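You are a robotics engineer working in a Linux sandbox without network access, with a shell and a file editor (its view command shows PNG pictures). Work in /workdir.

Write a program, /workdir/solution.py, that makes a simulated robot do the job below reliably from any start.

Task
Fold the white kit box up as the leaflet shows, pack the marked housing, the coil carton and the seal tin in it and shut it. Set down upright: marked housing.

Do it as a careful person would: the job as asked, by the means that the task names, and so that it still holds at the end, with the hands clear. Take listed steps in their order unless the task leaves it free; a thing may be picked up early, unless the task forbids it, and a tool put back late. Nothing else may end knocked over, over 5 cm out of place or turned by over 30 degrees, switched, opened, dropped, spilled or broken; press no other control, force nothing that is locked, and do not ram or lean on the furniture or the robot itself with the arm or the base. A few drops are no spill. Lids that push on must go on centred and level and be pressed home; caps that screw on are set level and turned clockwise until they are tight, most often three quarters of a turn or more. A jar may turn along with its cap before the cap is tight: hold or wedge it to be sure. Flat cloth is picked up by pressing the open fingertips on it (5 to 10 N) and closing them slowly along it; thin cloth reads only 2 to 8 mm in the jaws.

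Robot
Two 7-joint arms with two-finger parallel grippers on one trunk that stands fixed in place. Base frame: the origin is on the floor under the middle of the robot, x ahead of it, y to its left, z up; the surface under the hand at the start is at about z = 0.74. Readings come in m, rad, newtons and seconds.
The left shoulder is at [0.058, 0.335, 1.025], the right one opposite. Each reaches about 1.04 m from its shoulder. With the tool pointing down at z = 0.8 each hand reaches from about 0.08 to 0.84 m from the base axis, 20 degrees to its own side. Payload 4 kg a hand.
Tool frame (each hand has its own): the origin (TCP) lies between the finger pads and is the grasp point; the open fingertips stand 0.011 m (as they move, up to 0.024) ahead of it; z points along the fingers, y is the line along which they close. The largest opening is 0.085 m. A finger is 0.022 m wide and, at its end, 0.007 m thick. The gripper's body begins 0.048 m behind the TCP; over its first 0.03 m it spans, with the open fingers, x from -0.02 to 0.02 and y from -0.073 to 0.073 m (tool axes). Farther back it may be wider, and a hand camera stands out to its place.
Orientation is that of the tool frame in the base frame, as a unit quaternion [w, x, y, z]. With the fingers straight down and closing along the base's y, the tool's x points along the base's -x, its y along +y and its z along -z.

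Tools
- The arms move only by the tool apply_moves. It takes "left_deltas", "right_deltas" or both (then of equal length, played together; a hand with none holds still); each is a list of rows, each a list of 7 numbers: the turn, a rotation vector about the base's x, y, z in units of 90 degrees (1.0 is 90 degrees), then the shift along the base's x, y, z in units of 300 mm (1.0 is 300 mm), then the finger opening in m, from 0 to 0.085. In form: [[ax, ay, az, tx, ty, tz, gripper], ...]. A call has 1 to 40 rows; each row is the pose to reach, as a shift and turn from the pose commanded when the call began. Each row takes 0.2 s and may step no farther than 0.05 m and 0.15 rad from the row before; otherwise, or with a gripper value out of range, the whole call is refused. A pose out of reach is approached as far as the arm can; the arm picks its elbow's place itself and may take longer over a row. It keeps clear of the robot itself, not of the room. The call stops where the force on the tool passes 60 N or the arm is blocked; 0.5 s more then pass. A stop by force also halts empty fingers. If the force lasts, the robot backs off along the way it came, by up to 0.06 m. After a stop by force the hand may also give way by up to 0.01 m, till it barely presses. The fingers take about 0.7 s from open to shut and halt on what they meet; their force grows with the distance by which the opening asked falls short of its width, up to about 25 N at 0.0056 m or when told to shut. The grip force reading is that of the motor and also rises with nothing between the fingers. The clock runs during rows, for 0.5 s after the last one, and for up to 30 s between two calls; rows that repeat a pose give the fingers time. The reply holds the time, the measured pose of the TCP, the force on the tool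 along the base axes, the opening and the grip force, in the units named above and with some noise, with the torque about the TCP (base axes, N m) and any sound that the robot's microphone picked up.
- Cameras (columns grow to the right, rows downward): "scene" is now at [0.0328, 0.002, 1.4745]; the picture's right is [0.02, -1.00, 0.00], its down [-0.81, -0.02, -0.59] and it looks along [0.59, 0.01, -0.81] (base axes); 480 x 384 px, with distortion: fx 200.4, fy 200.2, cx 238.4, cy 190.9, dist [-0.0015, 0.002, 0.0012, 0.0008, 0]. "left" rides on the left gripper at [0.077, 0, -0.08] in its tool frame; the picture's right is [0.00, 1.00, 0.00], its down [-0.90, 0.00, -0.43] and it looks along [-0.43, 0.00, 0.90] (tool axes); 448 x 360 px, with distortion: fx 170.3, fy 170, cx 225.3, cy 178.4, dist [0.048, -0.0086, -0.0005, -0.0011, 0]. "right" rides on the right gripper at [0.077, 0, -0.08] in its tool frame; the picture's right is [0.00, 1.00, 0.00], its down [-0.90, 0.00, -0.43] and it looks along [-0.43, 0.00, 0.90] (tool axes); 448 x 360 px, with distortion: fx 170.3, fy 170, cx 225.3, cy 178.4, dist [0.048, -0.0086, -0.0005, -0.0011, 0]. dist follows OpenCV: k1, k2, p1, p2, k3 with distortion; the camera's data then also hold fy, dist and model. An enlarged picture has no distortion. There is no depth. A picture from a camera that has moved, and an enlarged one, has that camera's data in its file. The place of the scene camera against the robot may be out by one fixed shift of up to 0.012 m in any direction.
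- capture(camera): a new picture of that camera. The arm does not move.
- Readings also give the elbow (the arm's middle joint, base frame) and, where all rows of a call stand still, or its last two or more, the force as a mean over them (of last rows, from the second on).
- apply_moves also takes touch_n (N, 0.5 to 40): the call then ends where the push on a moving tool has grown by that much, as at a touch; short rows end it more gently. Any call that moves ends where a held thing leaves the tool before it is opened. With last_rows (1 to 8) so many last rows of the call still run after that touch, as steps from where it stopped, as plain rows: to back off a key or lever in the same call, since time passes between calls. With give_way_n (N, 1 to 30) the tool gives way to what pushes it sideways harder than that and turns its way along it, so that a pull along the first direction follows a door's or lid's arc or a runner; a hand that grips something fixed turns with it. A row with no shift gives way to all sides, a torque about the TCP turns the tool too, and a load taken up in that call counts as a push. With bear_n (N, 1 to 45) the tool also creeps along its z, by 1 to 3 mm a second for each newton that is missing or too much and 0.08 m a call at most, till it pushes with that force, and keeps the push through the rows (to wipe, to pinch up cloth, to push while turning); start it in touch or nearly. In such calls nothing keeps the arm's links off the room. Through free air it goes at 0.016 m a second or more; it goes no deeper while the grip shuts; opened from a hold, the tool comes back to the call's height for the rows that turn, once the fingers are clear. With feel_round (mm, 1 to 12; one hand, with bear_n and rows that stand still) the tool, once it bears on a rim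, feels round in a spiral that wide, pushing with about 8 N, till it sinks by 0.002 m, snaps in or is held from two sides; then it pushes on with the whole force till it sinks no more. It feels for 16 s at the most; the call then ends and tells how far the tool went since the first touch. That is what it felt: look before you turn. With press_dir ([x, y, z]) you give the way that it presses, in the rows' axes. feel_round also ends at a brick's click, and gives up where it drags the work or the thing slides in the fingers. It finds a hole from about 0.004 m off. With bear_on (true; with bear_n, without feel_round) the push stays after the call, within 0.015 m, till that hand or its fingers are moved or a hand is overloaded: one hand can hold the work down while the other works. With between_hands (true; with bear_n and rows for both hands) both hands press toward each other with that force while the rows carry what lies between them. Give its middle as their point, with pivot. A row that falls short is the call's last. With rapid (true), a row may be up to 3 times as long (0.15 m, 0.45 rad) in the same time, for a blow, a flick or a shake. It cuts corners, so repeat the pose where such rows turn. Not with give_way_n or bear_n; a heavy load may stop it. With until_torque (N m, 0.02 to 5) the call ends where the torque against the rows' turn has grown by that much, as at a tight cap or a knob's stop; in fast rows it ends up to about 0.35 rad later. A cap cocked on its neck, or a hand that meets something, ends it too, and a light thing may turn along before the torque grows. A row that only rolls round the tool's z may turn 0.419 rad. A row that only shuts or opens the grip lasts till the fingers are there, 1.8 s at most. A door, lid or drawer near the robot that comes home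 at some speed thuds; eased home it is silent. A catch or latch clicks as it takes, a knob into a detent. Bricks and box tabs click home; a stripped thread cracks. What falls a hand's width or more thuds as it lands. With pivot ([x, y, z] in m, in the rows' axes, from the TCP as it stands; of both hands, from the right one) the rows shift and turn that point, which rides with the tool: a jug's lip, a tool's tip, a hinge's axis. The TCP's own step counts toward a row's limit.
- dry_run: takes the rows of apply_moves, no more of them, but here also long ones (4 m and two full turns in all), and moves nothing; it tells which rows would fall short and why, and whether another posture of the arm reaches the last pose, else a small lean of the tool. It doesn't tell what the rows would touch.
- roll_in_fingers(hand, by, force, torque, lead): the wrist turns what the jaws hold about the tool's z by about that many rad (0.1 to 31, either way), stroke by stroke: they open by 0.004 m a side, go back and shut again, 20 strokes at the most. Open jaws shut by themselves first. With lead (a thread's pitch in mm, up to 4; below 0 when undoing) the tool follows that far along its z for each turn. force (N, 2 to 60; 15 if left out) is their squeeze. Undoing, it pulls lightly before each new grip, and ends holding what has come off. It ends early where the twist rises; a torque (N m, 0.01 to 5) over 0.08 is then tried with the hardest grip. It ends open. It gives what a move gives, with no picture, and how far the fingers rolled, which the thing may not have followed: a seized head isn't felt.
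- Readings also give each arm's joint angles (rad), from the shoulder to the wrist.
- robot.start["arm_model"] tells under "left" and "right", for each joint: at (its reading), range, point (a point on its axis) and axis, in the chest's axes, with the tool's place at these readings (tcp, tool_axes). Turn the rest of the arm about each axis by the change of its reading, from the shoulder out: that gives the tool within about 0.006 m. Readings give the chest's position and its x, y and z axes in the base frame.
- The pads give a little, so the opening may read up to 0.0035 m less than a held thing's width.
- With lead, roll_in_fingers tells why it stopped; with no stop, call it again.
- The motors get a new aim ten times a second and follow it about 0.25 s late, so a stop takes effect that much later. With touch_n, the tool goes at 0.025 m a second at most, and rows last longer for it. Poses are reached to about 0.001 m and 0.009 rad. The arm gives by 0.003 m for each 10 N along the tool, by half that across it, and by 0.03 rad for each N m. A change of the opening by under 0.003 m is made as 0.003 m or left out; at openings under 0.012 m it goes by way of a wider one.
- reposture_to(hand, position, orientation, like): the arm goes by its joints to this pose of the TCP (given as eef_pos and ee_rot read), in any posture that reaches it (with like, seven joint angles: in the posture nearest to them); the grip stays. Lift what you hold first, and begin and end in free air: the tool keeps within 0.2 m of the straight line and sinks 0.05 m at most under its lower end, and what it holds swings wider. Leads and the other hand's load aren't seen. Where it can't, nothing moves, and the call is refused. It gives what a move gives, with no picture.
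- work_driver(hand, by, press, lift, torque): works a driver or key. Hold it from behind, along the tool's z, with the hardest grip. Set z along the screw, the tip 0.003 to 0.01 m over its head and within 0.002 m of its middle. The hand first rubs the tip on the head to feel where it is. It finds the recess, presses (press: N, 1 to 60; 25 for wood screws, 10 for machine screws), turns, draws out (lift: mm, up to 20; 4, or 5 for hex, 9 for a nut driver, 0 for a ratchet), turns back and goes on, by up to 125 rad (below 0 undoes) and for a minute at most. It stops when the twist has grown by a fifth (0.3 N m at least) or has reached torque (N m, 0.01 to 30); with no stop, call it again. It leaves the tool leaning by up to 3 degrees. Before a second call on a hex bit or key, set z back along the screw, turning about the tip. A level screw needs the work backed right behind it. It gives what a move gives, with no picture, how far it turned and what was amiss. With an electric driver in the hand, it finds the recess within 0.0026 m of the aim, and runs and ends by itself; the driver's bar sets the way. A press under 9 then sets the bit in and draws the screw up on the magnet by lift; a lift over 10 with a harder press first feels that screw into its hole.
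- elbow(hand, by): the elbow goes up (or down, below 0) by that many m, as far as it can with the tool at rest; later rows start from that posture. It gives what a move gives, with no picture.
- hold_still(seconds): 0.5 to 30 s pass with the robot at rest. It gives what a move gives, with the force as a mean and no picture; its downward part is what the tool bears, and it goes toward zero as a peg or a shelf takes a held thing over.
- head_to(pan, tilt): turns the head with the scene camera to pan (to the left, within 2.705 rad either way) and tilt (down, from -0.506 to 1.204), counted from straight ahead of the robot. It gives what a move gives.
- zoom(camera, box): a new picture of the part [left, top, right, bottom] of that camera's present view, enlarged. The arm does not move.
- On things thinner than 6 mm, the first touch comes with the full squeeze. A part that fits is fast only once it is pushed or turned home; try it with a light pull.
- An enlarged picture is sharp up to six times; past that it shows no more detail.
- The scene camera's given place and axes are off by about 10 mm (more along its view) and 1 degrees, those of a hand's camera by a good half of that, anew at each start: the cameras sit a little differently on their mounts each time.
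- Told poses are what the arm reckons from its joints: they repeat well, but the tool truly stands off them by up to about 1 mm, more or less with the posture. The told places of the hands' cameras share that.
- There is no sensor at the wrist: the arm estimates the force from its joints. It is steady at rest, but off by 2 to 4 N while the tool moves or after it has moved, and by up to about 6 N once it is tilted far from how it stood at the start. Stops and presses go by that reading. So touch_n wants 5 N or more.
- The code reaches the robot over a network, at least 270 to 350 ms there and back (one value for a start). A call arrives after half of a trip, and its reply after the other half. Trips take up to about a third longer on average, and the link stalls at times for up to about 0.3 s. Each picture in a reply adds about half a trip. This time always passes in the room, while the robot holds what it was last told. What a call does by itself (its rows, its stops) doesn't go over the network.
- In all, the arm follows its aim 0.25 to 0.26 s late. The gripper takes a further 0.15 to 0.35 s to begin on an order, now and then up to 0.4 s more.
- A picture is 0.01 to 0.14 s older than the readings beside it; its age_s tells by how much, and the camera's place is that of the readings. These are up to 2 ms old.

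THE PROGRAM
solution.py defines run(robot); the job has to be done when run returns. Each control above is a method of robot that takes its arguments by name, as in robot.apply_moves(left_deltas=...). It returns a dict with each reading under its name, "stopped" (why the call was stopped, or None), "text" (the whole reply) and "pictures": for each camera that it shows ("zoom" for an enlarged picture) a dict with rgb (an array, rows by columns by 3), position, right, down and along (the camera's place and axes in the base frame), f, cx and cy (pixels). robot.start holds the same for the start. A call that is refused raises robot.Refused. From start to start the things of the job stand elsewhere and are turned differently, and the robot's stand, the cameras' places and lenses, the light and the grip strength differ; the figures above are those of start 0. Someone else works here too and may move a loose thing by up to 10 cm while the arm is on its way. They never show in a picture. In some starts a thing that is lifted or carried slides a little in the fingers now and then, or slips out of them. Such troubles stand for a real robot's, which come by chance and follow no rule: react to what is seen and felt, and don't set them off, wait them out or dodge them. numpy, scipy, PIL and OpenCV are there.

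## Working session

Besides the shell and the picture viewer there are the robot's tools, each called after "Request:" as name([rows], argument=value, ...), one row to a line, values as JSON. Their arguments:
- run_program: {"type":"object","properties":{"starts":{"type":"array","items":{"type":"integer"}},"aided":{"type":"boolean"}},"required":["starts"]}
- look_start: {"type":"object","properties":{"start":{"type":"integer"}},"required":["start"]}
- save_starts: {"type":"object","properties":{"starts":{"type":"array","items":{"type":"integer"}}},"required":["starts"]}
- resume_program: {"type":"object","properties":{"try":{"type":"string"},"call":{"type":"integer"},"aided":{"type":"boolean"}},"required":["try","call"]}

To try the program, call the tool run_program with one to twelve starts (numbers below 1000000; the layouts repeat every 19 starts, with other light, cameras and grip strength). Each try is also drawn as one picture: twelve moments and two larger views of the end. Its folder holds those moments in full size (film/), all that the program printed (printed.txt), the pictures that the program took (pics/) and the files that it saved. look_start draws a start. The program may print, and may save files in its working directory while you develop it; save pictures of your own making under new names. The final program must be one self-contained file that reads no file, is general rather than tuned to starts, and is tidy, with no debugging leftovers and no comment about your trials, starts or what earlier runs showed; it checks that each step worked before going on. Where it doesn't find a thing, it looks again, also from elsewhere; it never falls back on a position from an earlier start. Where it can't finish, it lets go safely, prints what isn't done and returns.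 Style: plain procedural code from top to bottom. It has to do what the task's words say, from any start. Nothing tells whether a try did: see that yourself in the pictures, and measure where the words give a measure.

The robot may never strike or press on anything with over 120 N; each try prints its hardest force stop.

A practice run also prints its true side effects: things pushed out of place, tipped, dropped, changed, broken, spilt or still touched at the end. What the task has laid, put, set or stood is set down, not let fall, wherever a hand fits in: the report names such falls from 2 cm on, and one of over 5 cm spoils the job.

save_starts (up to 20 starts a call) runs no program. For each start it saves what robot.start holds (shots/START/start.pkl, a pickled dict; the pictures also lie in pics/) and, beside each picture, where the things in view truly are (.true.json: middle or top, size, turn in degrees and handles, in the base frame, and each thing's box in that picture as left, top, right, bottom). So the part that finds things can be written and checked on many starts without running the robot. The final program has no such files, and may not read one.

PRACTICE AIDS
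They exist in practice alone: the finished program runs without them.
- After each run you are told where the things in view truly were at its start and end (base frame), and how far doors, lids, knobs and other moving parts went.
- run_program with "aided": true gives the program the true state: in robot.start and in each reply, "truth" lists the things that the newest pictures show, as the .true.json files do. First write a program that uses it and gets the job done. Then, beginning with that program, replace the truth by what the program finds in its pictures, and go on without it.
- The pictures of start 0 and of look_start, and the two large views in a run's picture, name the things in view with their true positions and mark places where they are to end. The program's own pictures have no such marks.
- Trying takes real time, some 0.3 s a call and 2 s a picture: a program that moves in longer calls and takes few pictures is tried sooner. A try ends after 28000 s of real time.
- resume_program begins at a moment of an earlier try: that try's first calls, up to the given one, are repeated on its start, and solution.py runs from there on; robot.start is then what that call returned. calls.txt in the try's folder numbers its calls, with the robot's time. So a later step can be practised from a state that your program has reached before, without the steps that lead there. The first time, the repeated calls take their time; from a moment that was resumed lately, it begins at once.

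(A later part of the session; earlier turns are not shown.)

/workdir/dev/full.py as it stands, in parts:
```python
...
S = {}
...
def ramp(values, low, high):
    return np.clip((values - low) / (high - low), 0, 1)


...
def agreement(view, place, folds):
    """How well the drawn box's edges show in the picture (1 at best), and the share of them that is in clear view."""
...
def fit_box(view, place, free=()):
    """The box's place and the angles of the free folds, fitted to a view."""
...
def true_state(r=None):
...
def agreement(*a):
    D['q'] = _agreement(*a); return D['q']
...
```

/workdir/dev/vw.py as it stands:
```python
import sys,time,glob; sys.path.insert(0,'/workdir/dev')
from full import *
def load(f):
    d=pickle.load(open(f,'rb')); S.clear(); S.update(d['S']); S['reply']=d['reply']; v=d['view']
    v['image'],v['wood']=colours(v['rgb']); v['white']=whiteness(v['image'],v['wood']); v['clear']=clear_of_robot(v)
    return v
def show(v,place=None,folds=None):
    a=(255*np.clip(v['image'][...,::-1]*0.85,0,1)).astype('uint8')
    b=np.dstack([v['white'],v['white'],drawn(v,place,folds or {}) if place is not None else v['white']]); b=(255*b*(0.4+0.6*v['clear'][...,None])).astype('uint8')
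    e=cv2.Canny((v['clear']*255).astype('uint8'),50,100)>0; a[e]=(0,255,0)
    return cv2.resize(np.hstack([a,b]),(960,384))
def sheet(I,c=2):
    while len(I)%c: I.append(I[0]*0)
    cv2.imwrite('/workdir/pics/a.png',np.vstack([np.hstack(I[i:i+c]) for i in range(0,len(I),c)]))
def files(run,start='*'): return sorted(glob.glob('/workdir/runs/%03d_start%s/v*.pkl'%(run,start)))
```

View /workdir/pics/a.png

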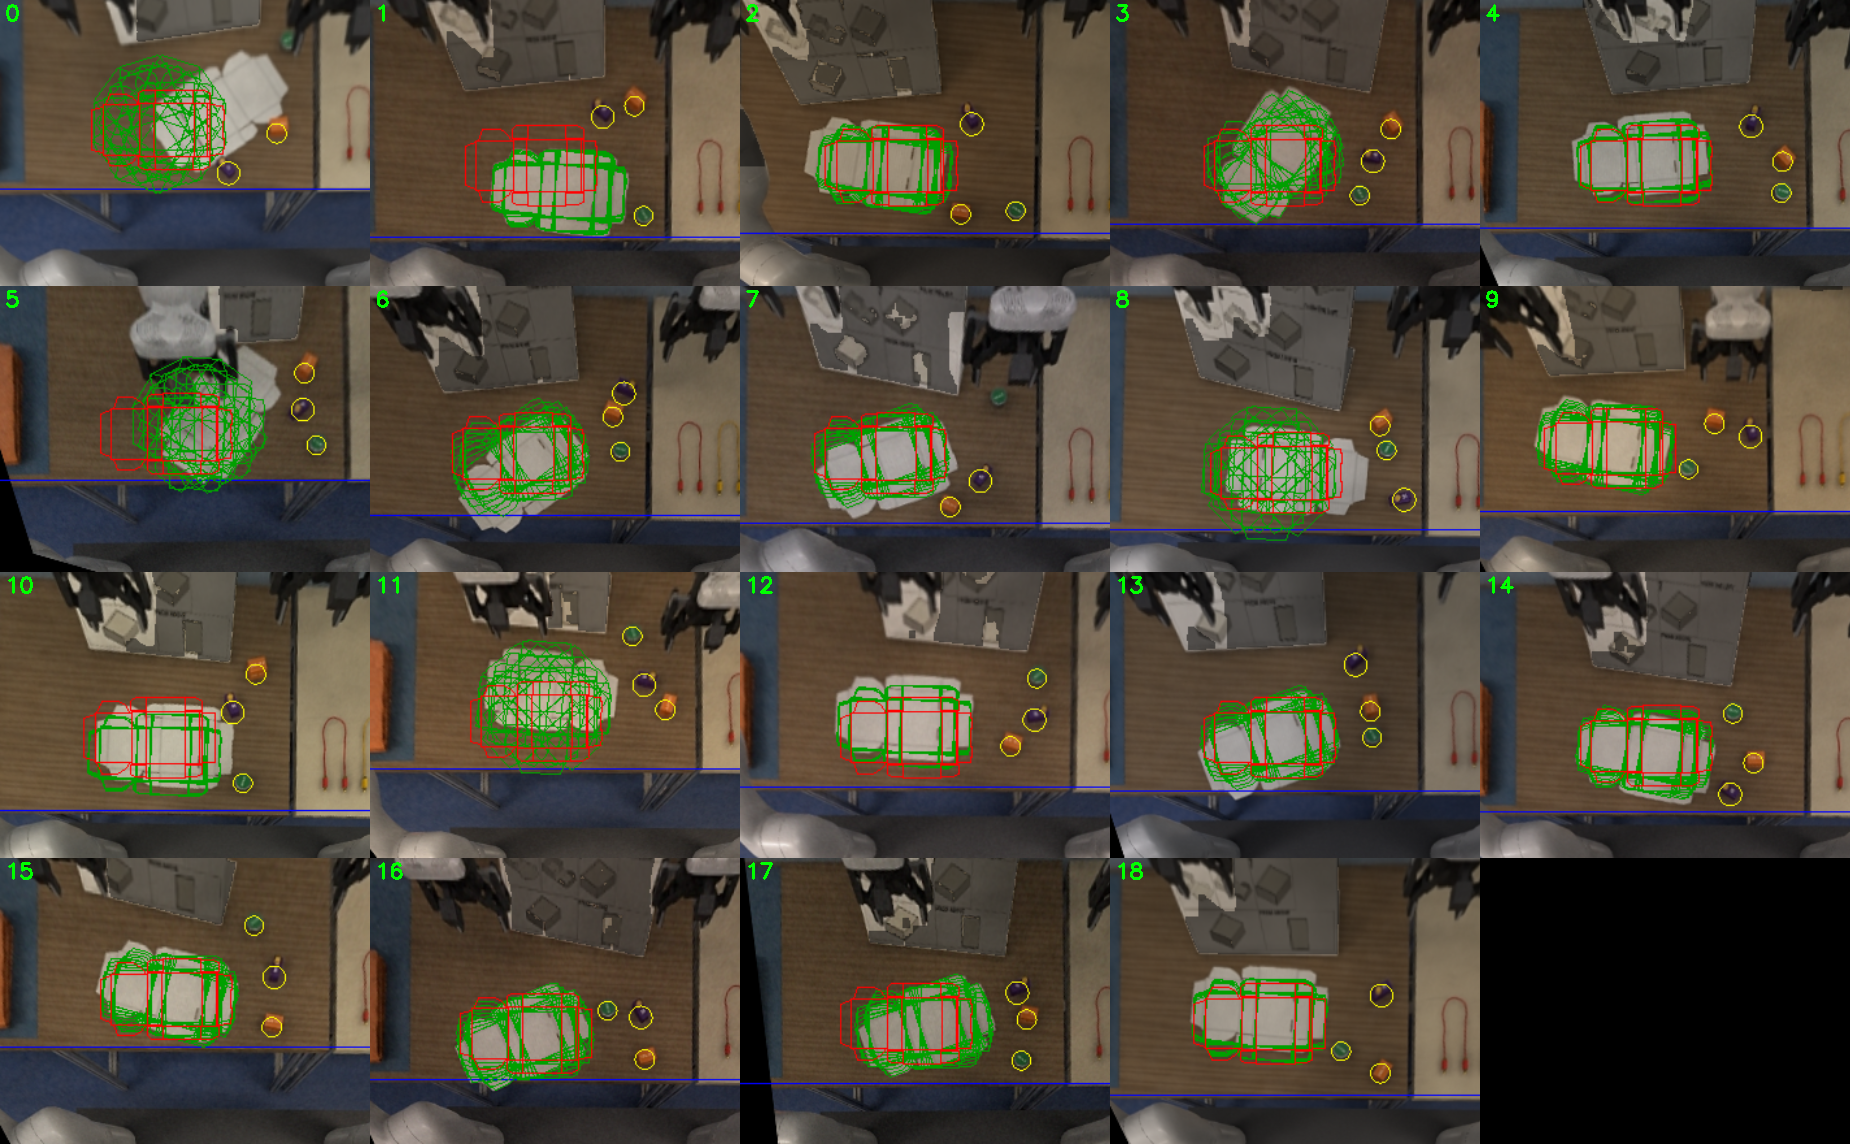

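```bash
cd /workdir && cat > dev/w3.py <<'E'
import sys; sys.path.insert(0,'/workdir/dev')
from vw import *
import full
def wh(lo,hi):
    def whiteness(image, wood):
        grey = wood.min() / wood.max()
        pale = (image.min(2) / image.max(2) - grey) / (1 - grey)
        return (ramp(pale, lo, hi) * ramp(image.min(2), 0.8 * wood.min(), 1.2 * wood.min())).astype(np.float32)
    return whiteness
for st in (9,14,15):
    f=files(42,st)
    for fn in f:
        v=load(fn)
        if v['name']!='scene' or not S['error']['right'].any(): continue
        p,fo,T=true_state()
        if p is None or len(fo)<8 or fo.get('front wall',0)>40: continue
        S['folds']={**S['folds'],**fo}
        o=[]
        for lo,hi in ((0.3,0.85),(0.3,0.6),(0.25,0.5)):
            v['white']=wh(lo,hi)(v['image'],v['wood'])
            free=[k for k in fo if fo[k]>10 and k[0] in('side',)]
            q,g=fit_box(v,p+(1,1,0.3),free)
            o.append('%5.1f %5.1f %4.1f %s q%.2f'%(*(q-p),' '.join('%3.0f'%(g[k]-fo[k]) for k in free),agreement(v,q,g)[0]))
        print(st,fn[-7:-4],' | '.join(o))
E
python3 dev/w3.py
```

```text
9 015  -0.3  -1.3 -0.4  q0.93 |  -0.4  -1.2 -0.4  q0.92 |  -0.4  -0.9 -0.5  q0.90
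14 015   0.5  -1.6  0.7  q0.95 |   0.3  -1.6  0.6  q0.93 |   0.2  -1.5  0.6  q0.92
14 016   1.7  -1.7  0.9  -2 q0.83 |   1.3  -1.5  0.8  -1 q0.92 |   1.2  -1.5  0.8  -1 q0.89
14 017   1.6  -1.8  1.0  -2 q0.83 |   1.3  -1.8  0.9  -1 q0.92 |   1.2  -1.6  0.9  -1 q0.91
14 018   2.1  -1.9  0.9   3  -3 q0.84 |   1.2  -1.6  0.7   1  -1 q0.94 |   1.3  -1.5  0.7   1  -1 q0.91
14 019   2.0  -1.8  0.9  -3   2 q0.85 |   1.4  -1.7  0.7  -1   1 q0.94 |   1.3  -1.5  0.7  -1   0 q0.90
14 020   1.7  -1.8  0.8   1   2 q0.74 |   1.3  -1.6  0.7  -1   0 q0.93 |   1.1  -1.5  0.7  -1   0 q0.88
14 021   1.3  -1.6  0.5   1 q0.86 |   1.3  -1.6  0.5   0 q0.91 |   1.4  -1.5  0.5   0 q0.90
14 022   1.2  -1.8  0.5   2   1 q0.73 |   0.9  -1.9  0.5   1  -1 q0.90 |   0.9  -1.9  0.5   1  -1 q0.88
14 023   1.3  -1.6  0.6   1   0 q0.77 |   1.3  -1.7  0.6   0  -1 q0.87 |   1.2  -1.7  0.6   0  -1 q0.86
14 024   0.9  -1.4  0.4   1   1 q0.81 |   1.0  -1.4  0.5  -0  -0 q0.86 |   1.0  -1.4  0.5  -1  -0 q0.82
14 025   1.0  -1.4  0.5   1   1 q0.77 |   1.3  -1.3  0.6   0  -0 q0.87 |   1.3  -1.3  0.6   1  -0 q0.85
15 015   0.9   0.4  0.0  q0.96 |   0.9   0.5  0.0  q0.95 |   0.9   0.5  0.0  q0.95
15 016   2.7   0.5  0.6  -3 q0.82 |   2.0   0.6  0.4  -1 q0.91 |   2.0   0.8  0.4  -1 q0.87
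15 017   2.4   0.8  0.5  -3 q0.82 |   1.9   0.8  0.4  -1 q0.92 |   1.9   0.8  0.4  -1 q0.89
15 018   3.2   0.4  0.7  -4   3 q0.80 |   2.2   0.5  0.4  -1   1 q0.92 |   2.3   0.5  0.5  -1   2 q0.88
15 019   3.1   0.3  0.7  -4   4 q0.81 |   2.2   0.5  0.4  -1   1 q0.92 |   2.3   0.5  0.5  -1   1 q0.88
15 020   3.0   0.3  0.8  -4   3 q0.79 |   2.1   0.6  0.4  -1   1 q0.91 |   2.2   0.6  0.5  -1   1 q0.87
15 021   2.6   0.3  0.5   4 q0.79 |   2.6   0.5  0.5   3 q0.83 |   2.5   0.5  0.4   2 q0.76
15 022   2.8   0.1  0.4   3  -3 q0.80 |   2.1   0.1  0.2   1  -1 q0.91 |   2.3   0.0  0.3   1  -1 q0.86
15 023   2.0   0.7  0.3   2  -2 q0.79 |   1.7   0.7  0.2   1  -1 q0.87 |   1.7   0.7  0.2   0  -1 q0.82
15 024   1.3   0.5 -0.0   1  -1 q0.83 |   1.2   0.6 -0.0   0   0 q0.86 |   1.3   0.5 -0.0  -0   0 q0.82
15 025   2.1   0.3  0.1   2  -2 q0.82 |   1.7   0.4  0.1   1  -1 q0.86 |   1.7   0.4  0.1   1  -0 q0.82
```

```bash
cd /workdir && for r in 032 034 035; do echo == $r; cat runs/${r}_start12/log.txt | sed -E 's/Ls=[0-9]+ Rs=[0-9]+ //; s/LFe=[0-9]+ RFe=[0-9]+ //' | cut -c1-190; done
```

```text
== 032
start | t266 LBe=88 RBe=88 F=89 T=82 Fl=58 Lw=102 Rw=102 box 0,0,2 -6 | L 19.6,223.7,83.7 F1,-0,-1 g24.0 R -18.0,154.9,4.2 F-0,-4,25 g0.0 
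press right f0 0.5 f 7.2 d 5.0 k 1.43 -> 17.4
lid down | t277 LBe=88 RBe=88 F=91 T=82 Fl=58 Lw=102 Rw=102 box 0,0,1 -6 | L 0.2,199.1,21.4 F1,0,1 g60.1 R 1.6,-51.5,48.0 F0,-2,18 g0.0 
lid push | t279 LBe=88 RBe=88 F=91 T=82 B=1 Lid=2 Fl=58 Lw=102 Rw=102 box 0,0,1 -6 | L 0.3,190.8,21.6 F1,5,0 g61.2 R 1.7,-51.5,48.0 F1,-2,18 g0.0 
lid arc | t280 LBe=88 RBe=88 F=91 T=82 B=9 Lid=8 Fl=58 Lw=102 Rw=102 box 0,0,1 -6 | L -0.3,182.9,48.3 F0,0,-1 g60.5 R 1.7,-51.5,48.0 F1,-3,18 g0.0 
lid arc | t282 LBe=88 RBe=88 F=91 T=82 B=19 Lid=12 Fl=58 Lw=102 Rw=102 box 0,0,2 -6 | L 0.2,170.0,82.8 F2,1,0 g60.5 R 1.7,-51.5,47.9 F0,-4,19 g0.0 
lid rel | t287 LBe=88 RBe=88 F=91 T=82 B=5 Fl=57 Lw=102 Rw=102 box 0,0,1 -6 | L 0.3,257.8,131.6 F-0,0,1 g60.1 R 1.8,-51.2,48.0 F1,-2,18 g0.0 
lid ready | t289 LBe=88 RBe=88 F=91 T=82 B=5 Fl=57 Lw=102 Rw=102 box 0,1,1 -6 | L 0.3,262.1,11.5 F1,-1,1 g0.0 R 1.8,-51.1,48.0 F0,-2,19 g0.0 
lid under | t291 LBe=88 RBe=88 F=91 T=82 B=9 Lid=3 Fl=58 Lw=102 Rw=102 box 0,1,1 -6 | L -0.0,213.6,10.8 F1,1,1 g0.0 R 1.9,-51.2,48.0 F0,-2,18 g0.0 
lid up 10 | t293 LBe=88 RBe=88 F=91 T=82 B=20 Lid=10 Fl=57 Lw=102 Rw=102 box 1,1,2 -6 | L 0.2,194.4,53.6 F-1,1,-2 g0.0 R 2.0,-51.5,48.0 F1,-3,19 g0.0 
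lid up 30 | t294 LBe=88 RBe=88 F=91 T=82 B=38 Lid=12 Fl=57 Lw=102 Rw=102 box 1,1,2 -6 tilt1 | L 0.4,163.4,93.4 F2,1,-1 g0.0 R 2.0,-51.5,48.0 F1,-3,18 g0.0 
lid up 60 | t296 LBe=88 RBe=88 F=91 T=82 B=72 Lid=9 Fl=57 Lw=102 Rw=102 box 1,1,2 -6 | L -0.0,97.3,137.7 F1,2,0 g0.0 R 2.0,-51.1,48.0 F1,-2,18 g0.0 
lid up 92 | t298 LBe=90 RBe=90 F=91 T=82 B=91 Lid=27 Fl=57 Lw=102 Rw=102 box 1,1,2 -6 | L 0.4,18.4,132.8 F3,2,1 g0.0 R 2.0,-51.2,48.0 F0,-3,18 g0.0 
held | t303 LBe=90 RBe=90 F=91 T=82 B=91 Lid=27 Fl=57 Lw=102 Rw=102 box 1,1,2 -6 | L 0.2,18.5,133.0 F2,2,1 g0.0 R 2.0,-51.2,48.2 F1,-2,18 g0.0 
lid slide 80 | t306 LBe=90 F=91 T=82 I=97 B=91 Lid=30 Fl=57 Lw=102 Rw=102 box 1,1,1 -6 | L 0.2,26.3,110.6 F1,1,2 g0.0 R 2.1,-50.9,48.2 F1,-2,17 g0.0 
lid slide 55 | t307 Rs=89 LBe=90 RBe=90 F=91 T=82 I=97 B=91 Lid=31 Fl=57 Lw=102 Rw=102 box 1,1,1 -6 | L -0.0,39.0,89.1 F0,-1,3 g0.0 R 2.1,-50.8,48.2 F1,-2,18 g0.0 
lid slide 35 | t308 Rs=89 LBe=90 RBe=90 F=91 T=82 I=97 B=91 Lid=31 Fl=57 Lw=102 Rw=102 box 1,1,1 -6 | L -0.1,49.4,72.0 F2,1,4 g0.0 R 2.1,-50.8,48.2 F1,-2,18 g0.0 
opened | t310 Rs=89 LBe=90 RBe=90 F=91 T=82 I=97 B=91 Lid=31 Fl=57 Lw=102 Rw=102 box 1,1,1 -6 | L 0.3,66.0,55.7 F0,2,4 g46.9 R 2.1,-50.8,48.2 F1,-1,18 g0.0 
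straddle | t313 Ls=89 LBe=90 RBe=90 F=91 T=82 I=97 B=91 Lid=50 Fl=57 Lw=102 Rw=102 box 1,1,1 -6 | L 0.6,46.3,54.6 F-0,6,8 g49.9 R 2.1,-51.0,48.1 F1,-2,18 g0.0 
   KEY stopped in row 3 (left hand) the held thing left the tool; the commanded pose is now the measured one
right off | t314 Rs=89 LBe=90 RBe=90 F=89 T=82 I=97 B=91 Lid=48 Fl=52 Lw=102 Rw=102 box 1,-15,1 -7 | L 0.9,44.0,51.9 F1,1,3 g46.4 R 1.4,-67.8,55.2 F2,-0,-1 g0.0 stopped in row 3 (left hand):
flap ready | t316 Ls=89 LBe=90 RBe=90 F=89 T=82 I=97 B=90 Lid=38 Fl=52 Lw=102 Rw=102 box 0,-22,1 -7 | L 0.8,44.4,52.2 F1,1,3 g46.0 R -0.1,-82.5,84.1 F2,0,-1 g40.0 
flap in 75 | t318 LFe=90 F=89 T=82 I=97 B=55 Lid=25 Fl=52 Lw=102 Rw=102 box 0,-75,1 -6 | L 0.9,44.0,51.8 F0,-0,1 g46.0 R -0.3,-69.8,64.1 F2,-0,0 g40.0 
flap in 95 | t319 LFe=90 LBe=88 F=89 T=82 I=97 B=54 Lid=25 Lw=102 Rw=102 box 0,-76,1 -6 | L 0.8,44.0,51.8 F0,-0,1 g46.0 R 0.0,-63.7,60.7 F3,-1,1 g40.0 
flap in 106 | t320 LFe=90 RBe=88 F=89 T=82 I=97 B=54 Lid=25 Lw=102 Rw=102 box 0,-76,1 -6 | L 0.9,44.0,51.8 F0,-0,2 g46.0 R 0.5,-60.3,59.4 F1,-1,1 g40.0 
flap down 67 | t322 LFe=90 LBe=88 RBe=88 F=89 T=82 I=97 B=55 Lid=25 Lw=102 box 1,-77,1 -6 | L -0.4,43.8,48.0 F1,0,1 g46.0 R 0.1,-62.3,54.0 F2,0,7 g39.2 
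flap down 72 | t323 LFe=91 LBe=88 RBe=88 F=90 T=82 I=97 B=57 Lid=26 Lw=102 box 1,-77,2 -6 | L -0.0,42.2,46.3 F1,-0,1 g46.0 R 0.0,-61.8,52.7 F0,2,19 g37.6 
flap down 76 | t324 LFe=90 LBe=88 RBe=88 F=91 T=90 I=90 B=58 Lid=26 Lw=102 box 1,-77,1 -6 | L -0.7,42.6,45.9 F1,-0,0 g46.0 R 0.1,-61.6,50.6 F0,2,29 g36.7 
flap left | t327 LBe=88 RBe=88 F=89 T=90 B=49 Lid=24 Fl=52 Lw=102 Rw=102 box -2,-103,1 -6 | L -0.3,42.8,45.9 F1,-0,0 g46.0 R -0.5,-58.4,70.3 F2,0,-0 g40.0 
home 62 | t329 LBe=88 RBe=88 F=89 T=90 B=49 Lid=24 Fl=52 Lw=102 Rw=102 box -2,-103,1 -6 | L -0.3,42.6,45.8 F1,-1,0 g46.0 R -0.0,-58.6,50.2 F1,-0,1 g40.0 
home 54 | t330 LBe=88 RBe=88 F=89 T=90 B=49 Lid=24 Fl=52 Lw=102 Rw=102 box -2,-103,1 -6 | L -0.3,42.6,45.8 F1,-0,0 g46.0 R 0.1,-58.4,42.6 F2,-1,0 g40.0 
home 48 | t331 LBe=88 RBe=88 F=89 T=90 B=49 Lid=24 Fl=52 Lw=102 Rw=102 box -2,-103,1 -6 | L -0.3,42.6,45.8 F1,-1,0 g46.0 R -0.1,-58.5,36.6 F2,0,0 g40.0 
home 42 | t332 LBe=88 RBe=88 F=89 T=90 B=49 Lid=24 Fl=52 Lw=102 Rw=102 box -2,-103,1 -6 | L -0.3,42.6,45.8 F1,-0,0 g46.0 R 0.2,-58.4,30.3 F1,1,0 g40.0 
held | t339 LBe=88 RBe=88 F=89 T=90 B=49 Lid=24 Fl=52 Lw=102 Rw=102 box -2,-103,1 -6 | L -0.3,42.6,45.8 F1,-0,0 g46.0 R 0.2,-58.5,30.3 F1,0,0 g40.0 
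left off | t342 LBe=88 RBe=88 F=89 T=90 B=50 Lid=24 Fl=52 Lw=102 Rw=102 box -2,-103,1 -6 | L -0.3,99.7,110.5 F1,-2,0 g46.0 R 0.3,-58.5,30.3 F1,0,0 g40.0 
right off | t345 LBe=88 RBe=88 F=89 T=90 B=50 Lid=24 Fl=52 Lw=102 Rw=102 box -2,-103,1 -6 | L -0.3,99.3,110.1 F1,-2,0 g46.0 R 0.4,-81.1,105.6 F2,0,1 g40.0 
later | t356 LBe=88 RBe=88 F=89 T=90 B=50 Lid=24 Fl=52 Lw=102 Rw=102 box -2,-103,1 -6 | L -0.3,99.2,110.2 F1,-1,1 g46.0 R -0.1,-81.4,105.5 F2,0,1 g40.0 
== 034
start | t266 LBe=88 RBe=88 T=82 I=97 Fl=58 Lw=102 Rw=102 box 0,0,2 -6 | L 19.8,223.7,83.7 F1,-0,-1 g24.0 R -17.8,154.9,4.2 F-0,-4,25 g0.0 
press right f0 0.3 f -0.2 d -0.1 k 1.10 -> -0.1
lid down | t278 LFe=90 RBe=88 F=89 T=81 I=98 Fl=57 Lw=102 Rw=102 box 0,0,2 -6 | L 0.0,198.9,20.3 F1,-1,1 g60.1 R 1.2,-35.2,26.8 F2,0,0 g0.0 
lid push | t280 LFe=90 RBe=88 F=89 T=81 I=98 Fl=57 Lw=102 Rw=102 box 0,-9,2 -6 | L 0.6,187.0,20.3 F0,-1,-0 g60.1 R 1.1,-35.1,26.8 F2,0,0 g0.0 
lid arc | t281 LFe=90 RBe=88 F=89 T=81 I=98 Fl=57 Lw=102 Rw=102 box 0,-16,6 -6 tilt4 | L 0.5,182.2,47.1 F-0,0,0 g60.1 R 1.1,-35.1,26.8 F2,0,0 g0.0 
lid arc | t283 LFe=90 LBe=87 RBe=88 F=89 T=81 I=98 Lid=1 Fl=57 box -1,-37,8 -7 tilt6 | L 0.5,169.9,81.7 F1,-1,-1 g60.1 R 1.1,-35.1,26.8 F2,0,0 g0.0 
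ERR no lift
== 035
start | t266 LBe=88 RBe=88 T=82 I=97 Fl=58 Lw=102 Rw=102 box 0,0,2 -6 | L 19.8,223.7,83.7 F1,-0,-1 g24.0 R -17.8,154.9,4.2 F-0,-4,25 g0.0 
press right f0 0.3 f 10.8 d 7.0 k 1.55 -> 26.7
lid down | t278 LFe=91 F=91 T=82 I=97 Fl=58 Lw=102 Rw=102 box 0,0,1 -6 | L -0.1,199.0,20.4 F1,-0,1 g60.1 R 0.9,-57.3,46.8 F-2,-6,27 g0.0 
lid push | t279 LFe=91 F=91 T=82 I=97 B=2 Lid=2 Fl=58 Lw=102 Rw=102 box 0,0,1 -6 | L 0.0,190.3,20.9 F1,6,0 g61.2 R 1.0,-57.3,46.8 F-1,-7,27 g0.0 
lid arc | t281 LFe=91 F=91 T=82 I=97 B=9 Lid=8 Fl=58 Lw=102 Rw=102 box 0,0,1 -6 | L 0.2,182.6,47.8 F1,1,-1 g60.5 R 1.0,-57.3,46.8 F-1,-6,26 g0.0 
lid arc | t282 LFe=91 F=91 T=82 I=97 B=19 Lid=12 Fl=58 Lw=102 Rw=102 box 0,0,2 -6 tilt1 | L 0.4,169.9,82.0 F1,0,-3 g60.1 R 1.2,-57.6,46.8 F-1,-7,27 g0.0 
lid rel | t288 LFe=91 LBe=88 RBe=88 F=91 T=82 I=97 B=5 Fl=56 box 0,1,1 -6 | L 0.4,257.7,131.2 F1,-0,1 g60.1 R 1.3,-56.9,46.8 F-1,-5,26 g0.0 
lid ready | t290 LFe=91 RBe=88 F=91 T=82 I=97 Fl=56 Lw=102 Rw=102 box 1,1,1 -6 | L -0.3,262.0,10.4 F1,0,2 g0.0 R 1.3,-56.9,46.7 F-1,-5,26 g0.0 
lid under | t292 LFe=91 RBe=88 F=91 T=82 I=97 Lid=3 Fl=59 Lw=102 Rw=102 box 1,1,1 -6 | L 0.3,213.6,9.5 F1,1,-0 g0.0 R 1.4,-57.0,46.7 F-1,-5,26 g0.0 
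lid up 10 | t294 LFe=91 F=91 T=82 I=97 B=20 Lid=10 Fl=57 Lw=102 Rw=102 box 1,1,2 -6 tilt1 | L 0.1,194.6,52.5 F0,1,-1 g0.0 R 1.5,-57.5,46.6 F-1,-5,26 g0.0 
lid up 30 | t295 LFe=91 F=91 T=82 I=97 B=38 Lid=12 Fl=57 Lw=102 Rw=102 box 1,1,2 -6 tilt1 | L -0.3,164.1,92.7 F-0,0,-1 g0.0 R 1.6,-57.3,46.6 F-0,-6,27 g0.0 
lid up 60 | t297 LFe=91 F=91 T=82 I=97 B=71 Lid=9 Fl=57 Lw=102 Rw=102 box 1,1,2 -6 | L 0.1,98.2,136.6 F1,2,-0 g0.0 R 1.6,-56.8,46.5 F-1,-4,26 g0.0 
lid up 92 | t299 LFe=91 F=91 T=82 I=97 B=91 Lid=27 Fl=57 Lw=102 Rw=102 box 1,1,2 -6 tilt1 | L -0.3,18.5,132.4 F1,2,0 g0.0 R 1.7,-57.1,46.5 F-1,-4,27 g0.0 
held | t304 LFe=91 F=91 T=82 I=97 B=91 Lid=28 Fl=57 Lw=102 Rw=102 box 1,2,2 -6 | L -0.3,18.7,132.6 F1,2,0 g0.0 R 1.8,-56.7,46.5 F-0,-4,27 g0.0 
lid slide | t306 LFe=91 LBe=90 RBe=90 F=91 T=82 I=97 B=91 Lid=31 Fl=57 Lw=102 Rw=102 box 1,2,1 -6 | L 0.2,30.7,102.4 F1,2,2 g0.0 R 1.8,-56.3,46.5 F-1,-3,27 g0.0 
opened | t308 LFe=91 LBe=90 RBe=90 F=91 T=82 I=97 B=91 Lid=32 Fl=57 Lw=102 Rw=102 box 1,2,1 -6 | L 0.3,59.0,74.8 F1,1,2 g81.2 R 1.9,-56.2,46.5 F-1,-4,26 g0.0 
lid 52 | t310 LFe=91 LBe=90 RBe=90 F=91 T=82 I=97 B=91 Lid=51 Fl=57 Lw=102 Rw=102 box 0,0,1 -6 | L 0.2,34.8,62.5 F1,1,2 g80.7 R 1.2,-58.4,46.5 F-1,-3,26 g0.0 
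lifted | t311 LFe=90 LBe=90 RBe=90 F=89 T=81 I=98 B=91 Lid=51 Fl=57 Lw=102 Rw=102 box 0,-1,1 -6 | L 0.4,34.1,62.3 F1,-0,3 g81.2 R -0.4,-60.9,57.8 F0,-1,0 g0.0 
out | t313 LFe=90 LBe=90 RBe=90 F=89 T=81 I=98 B=91 Lid=52 Fl=57 Lw=102 Rw=102 box 0,-1,1 -6 | L 0.4,34.2,62.1 F1,-0,2 g81.2 R 0.1,-96.5,62.7 F1,0,0 g0.0 
creep | t316 LFe=90 LBe=90 RBe=90 F=89 T=81 I=98 B=91 Lid=52 Fl=57 Lw=102 Rw=102 box 0,-1,1 -6 | L 0.4,34.2,62.2 F2,-0,2 g81.2 R 0.2,-96.4,62.5 F1,0,0 g0.0 
lid low | t317 LFe=90 LBe=90 RBe=90 F=89 T=81 I=98 B=91 Lid=63 Fl=57 Lw=102 Rw=102 box 0,-5,1 -6 | L 0.1,31.1,55.7 F0,-0,1 g80.7 R 0.2,-96.4,62.5 F0,-0,0 g0.0 
flap in -72 | t319 Rs=89 LFe=90 LBe=90 RBe=90 F=89 T=81 I=98 B=90 Lid=63 Fl=58 Lw=102 Rw=102 box 0,-5,1 -6 | L 0.3,31.2,56.1 F-0,-0,2 g81.2 R 0.0,-84.0,60.0 F1,-2,-0 g0.0 
flap in -64 | t321 Rs=89 LFe=90 LBe=90 RBe=90 F=89 T=81 I=98 B=90 Lid=62 Fl=76 Lw=102 Rw=102 box 0,-5,1 -6 | L 0.8,31.4,56.7 F-0,1,3 g81.2 R 0.8,-76.0,53.0 F1,-2,0 g0.0 
flap in -56 | t322 Rs=89 LFe=90 LBe=89 RBe=89 F=89 T=81 I=98 B=89 Lid=63 Fl=89 Lw=102 Rw=102 box 1,-5,1 -6 | L 0.9,31.5,57.4 F-0,2,4 g81.6 R 0.7,-68.4,48.6 F1,-3,1 g0.0 
flap in -46 | t323 Rs=89 LFe=90 LBe=89 RBe=89 F=89 T=81 I=98 B=86 Lid=66 Fl=102 Lw=102 Rw=102 box 0,-4,1 -6 | L 1.0,31.6,57.9 F-0,1,4 g82.5 R 0.3,-59.1,47.5 F2,-4,0 g0.0 
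flap down 72 | t325 Ls=89 LFe=90 LBe=89 RBe=89 F=89 T=81 I=98 B=85 Lid=75 Fl=107 Lw=102 Rw=102 box 0,-3,1 -6 | L 0.8,30.0,52.2 F0,1,3 g82.1 R -0.0,-57.9,47.9 F2,-3,1 g0.0 
flap down 79 | t326 Rs=89 LFe=90 LBe=89 RBe=89 F=89 T=81 I=98 B=86 Lid=82 Fl=100 Lw=102 Rw=102 box 0,1,1 -6 | L 0.7,28.8,45.9 F0,2,4 g82.7 R 0.3,-58.8,47.7 F1,-3,0 g0.0 
flap left | t328 LBe=89 RBe=89 F=89 T=81 I=98 B=86 Lid=83 Fl=92 Lw=102 Rw=102 box 0,-7,1 -7 | L 0.7,27.5,44.8 F1,0,2 g80.7 R 0.2,-111.6,68.7 F1,-1,0 g0.0 
home 85 | t329 LBe=89 RBe=89 F=89 T=81 I=98 B=87 Lid=88 Fl=90 Lw=101 Rw=101 box 0,-7,1 -7 | L 0.2,27.2,39.1 F-0,-1,3 g81.2 R 0.1,-111.3,68.6 F0,-1,-0 g0.0 
home 90 | t330 LBe=90 RBe=90 F=89 T=81 I=98 B=87 Lid=92 Fl=87 Lw=101 Rw=101 box 0,-7,1 -7 | L 0.6,26.6,34.2 F-1,-1,4 g81.2 R 0.1,-111.3,68.6 F0,-1,-0 g0.0 
home 94 | t332 LBe=91 RBe=91 F=89 T=81 I=98 B=88 Lid=95 Fl=85 Lw=101 Rw=101 box 0,-7,1 -7 | L 0.9,26.1,29.8 F-0,-0,6 g81.6 R 0.1,-111.3,68.6 F0,-1,-0 g0.0 
held | t338 LBe=90 RBe=90 F=89 T=81 I=98 B=88 Lid=95 Fl=85 Lw=101 Rw=101 box 0,-7,1 -7 | L 0.8,26.2,29.7 F0,0,6 g81.6 R 0.1,-111.3,68.6 F0,-1,0 g0.0 
eased | t340 LBe=90 RBe=90 F=89 T=81 I=98 B=87 Lid=95 Fl=84 Lw=101 Rw=101 box 0,-6,1 -7 | L 0.2,33.0,39.6 F1,-1,-0 g80.7 R 0.2,-111.3,68.6 F0,-1,-0 g0.0 
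left off | t342 Ls=90 LFe=90 LBe=90 RBe=90 F=89 T=81 I=98 B=87 Lid=95 Fl=84 Lw=101 Rw=101 box 0,-6,1 -7 | L 0.5,62.7,110.0 F1,-2,0 g80.7 R 0.2,-111.3,68.6 F0,-1,-0 g0.0 
later | t353 Ls=90 LFe=90 LBe=90 RBe=90 F=89 T=81 I=98 B=87 Lid=95 Fl=84 Lw=101 Rw=101 box 0,-6,1 -7 | L 0.5,62.6,109.7 F1,-2,0 g80.7 R 0.2,-111.3,68.6 F0,-1,0 g0.0 
```

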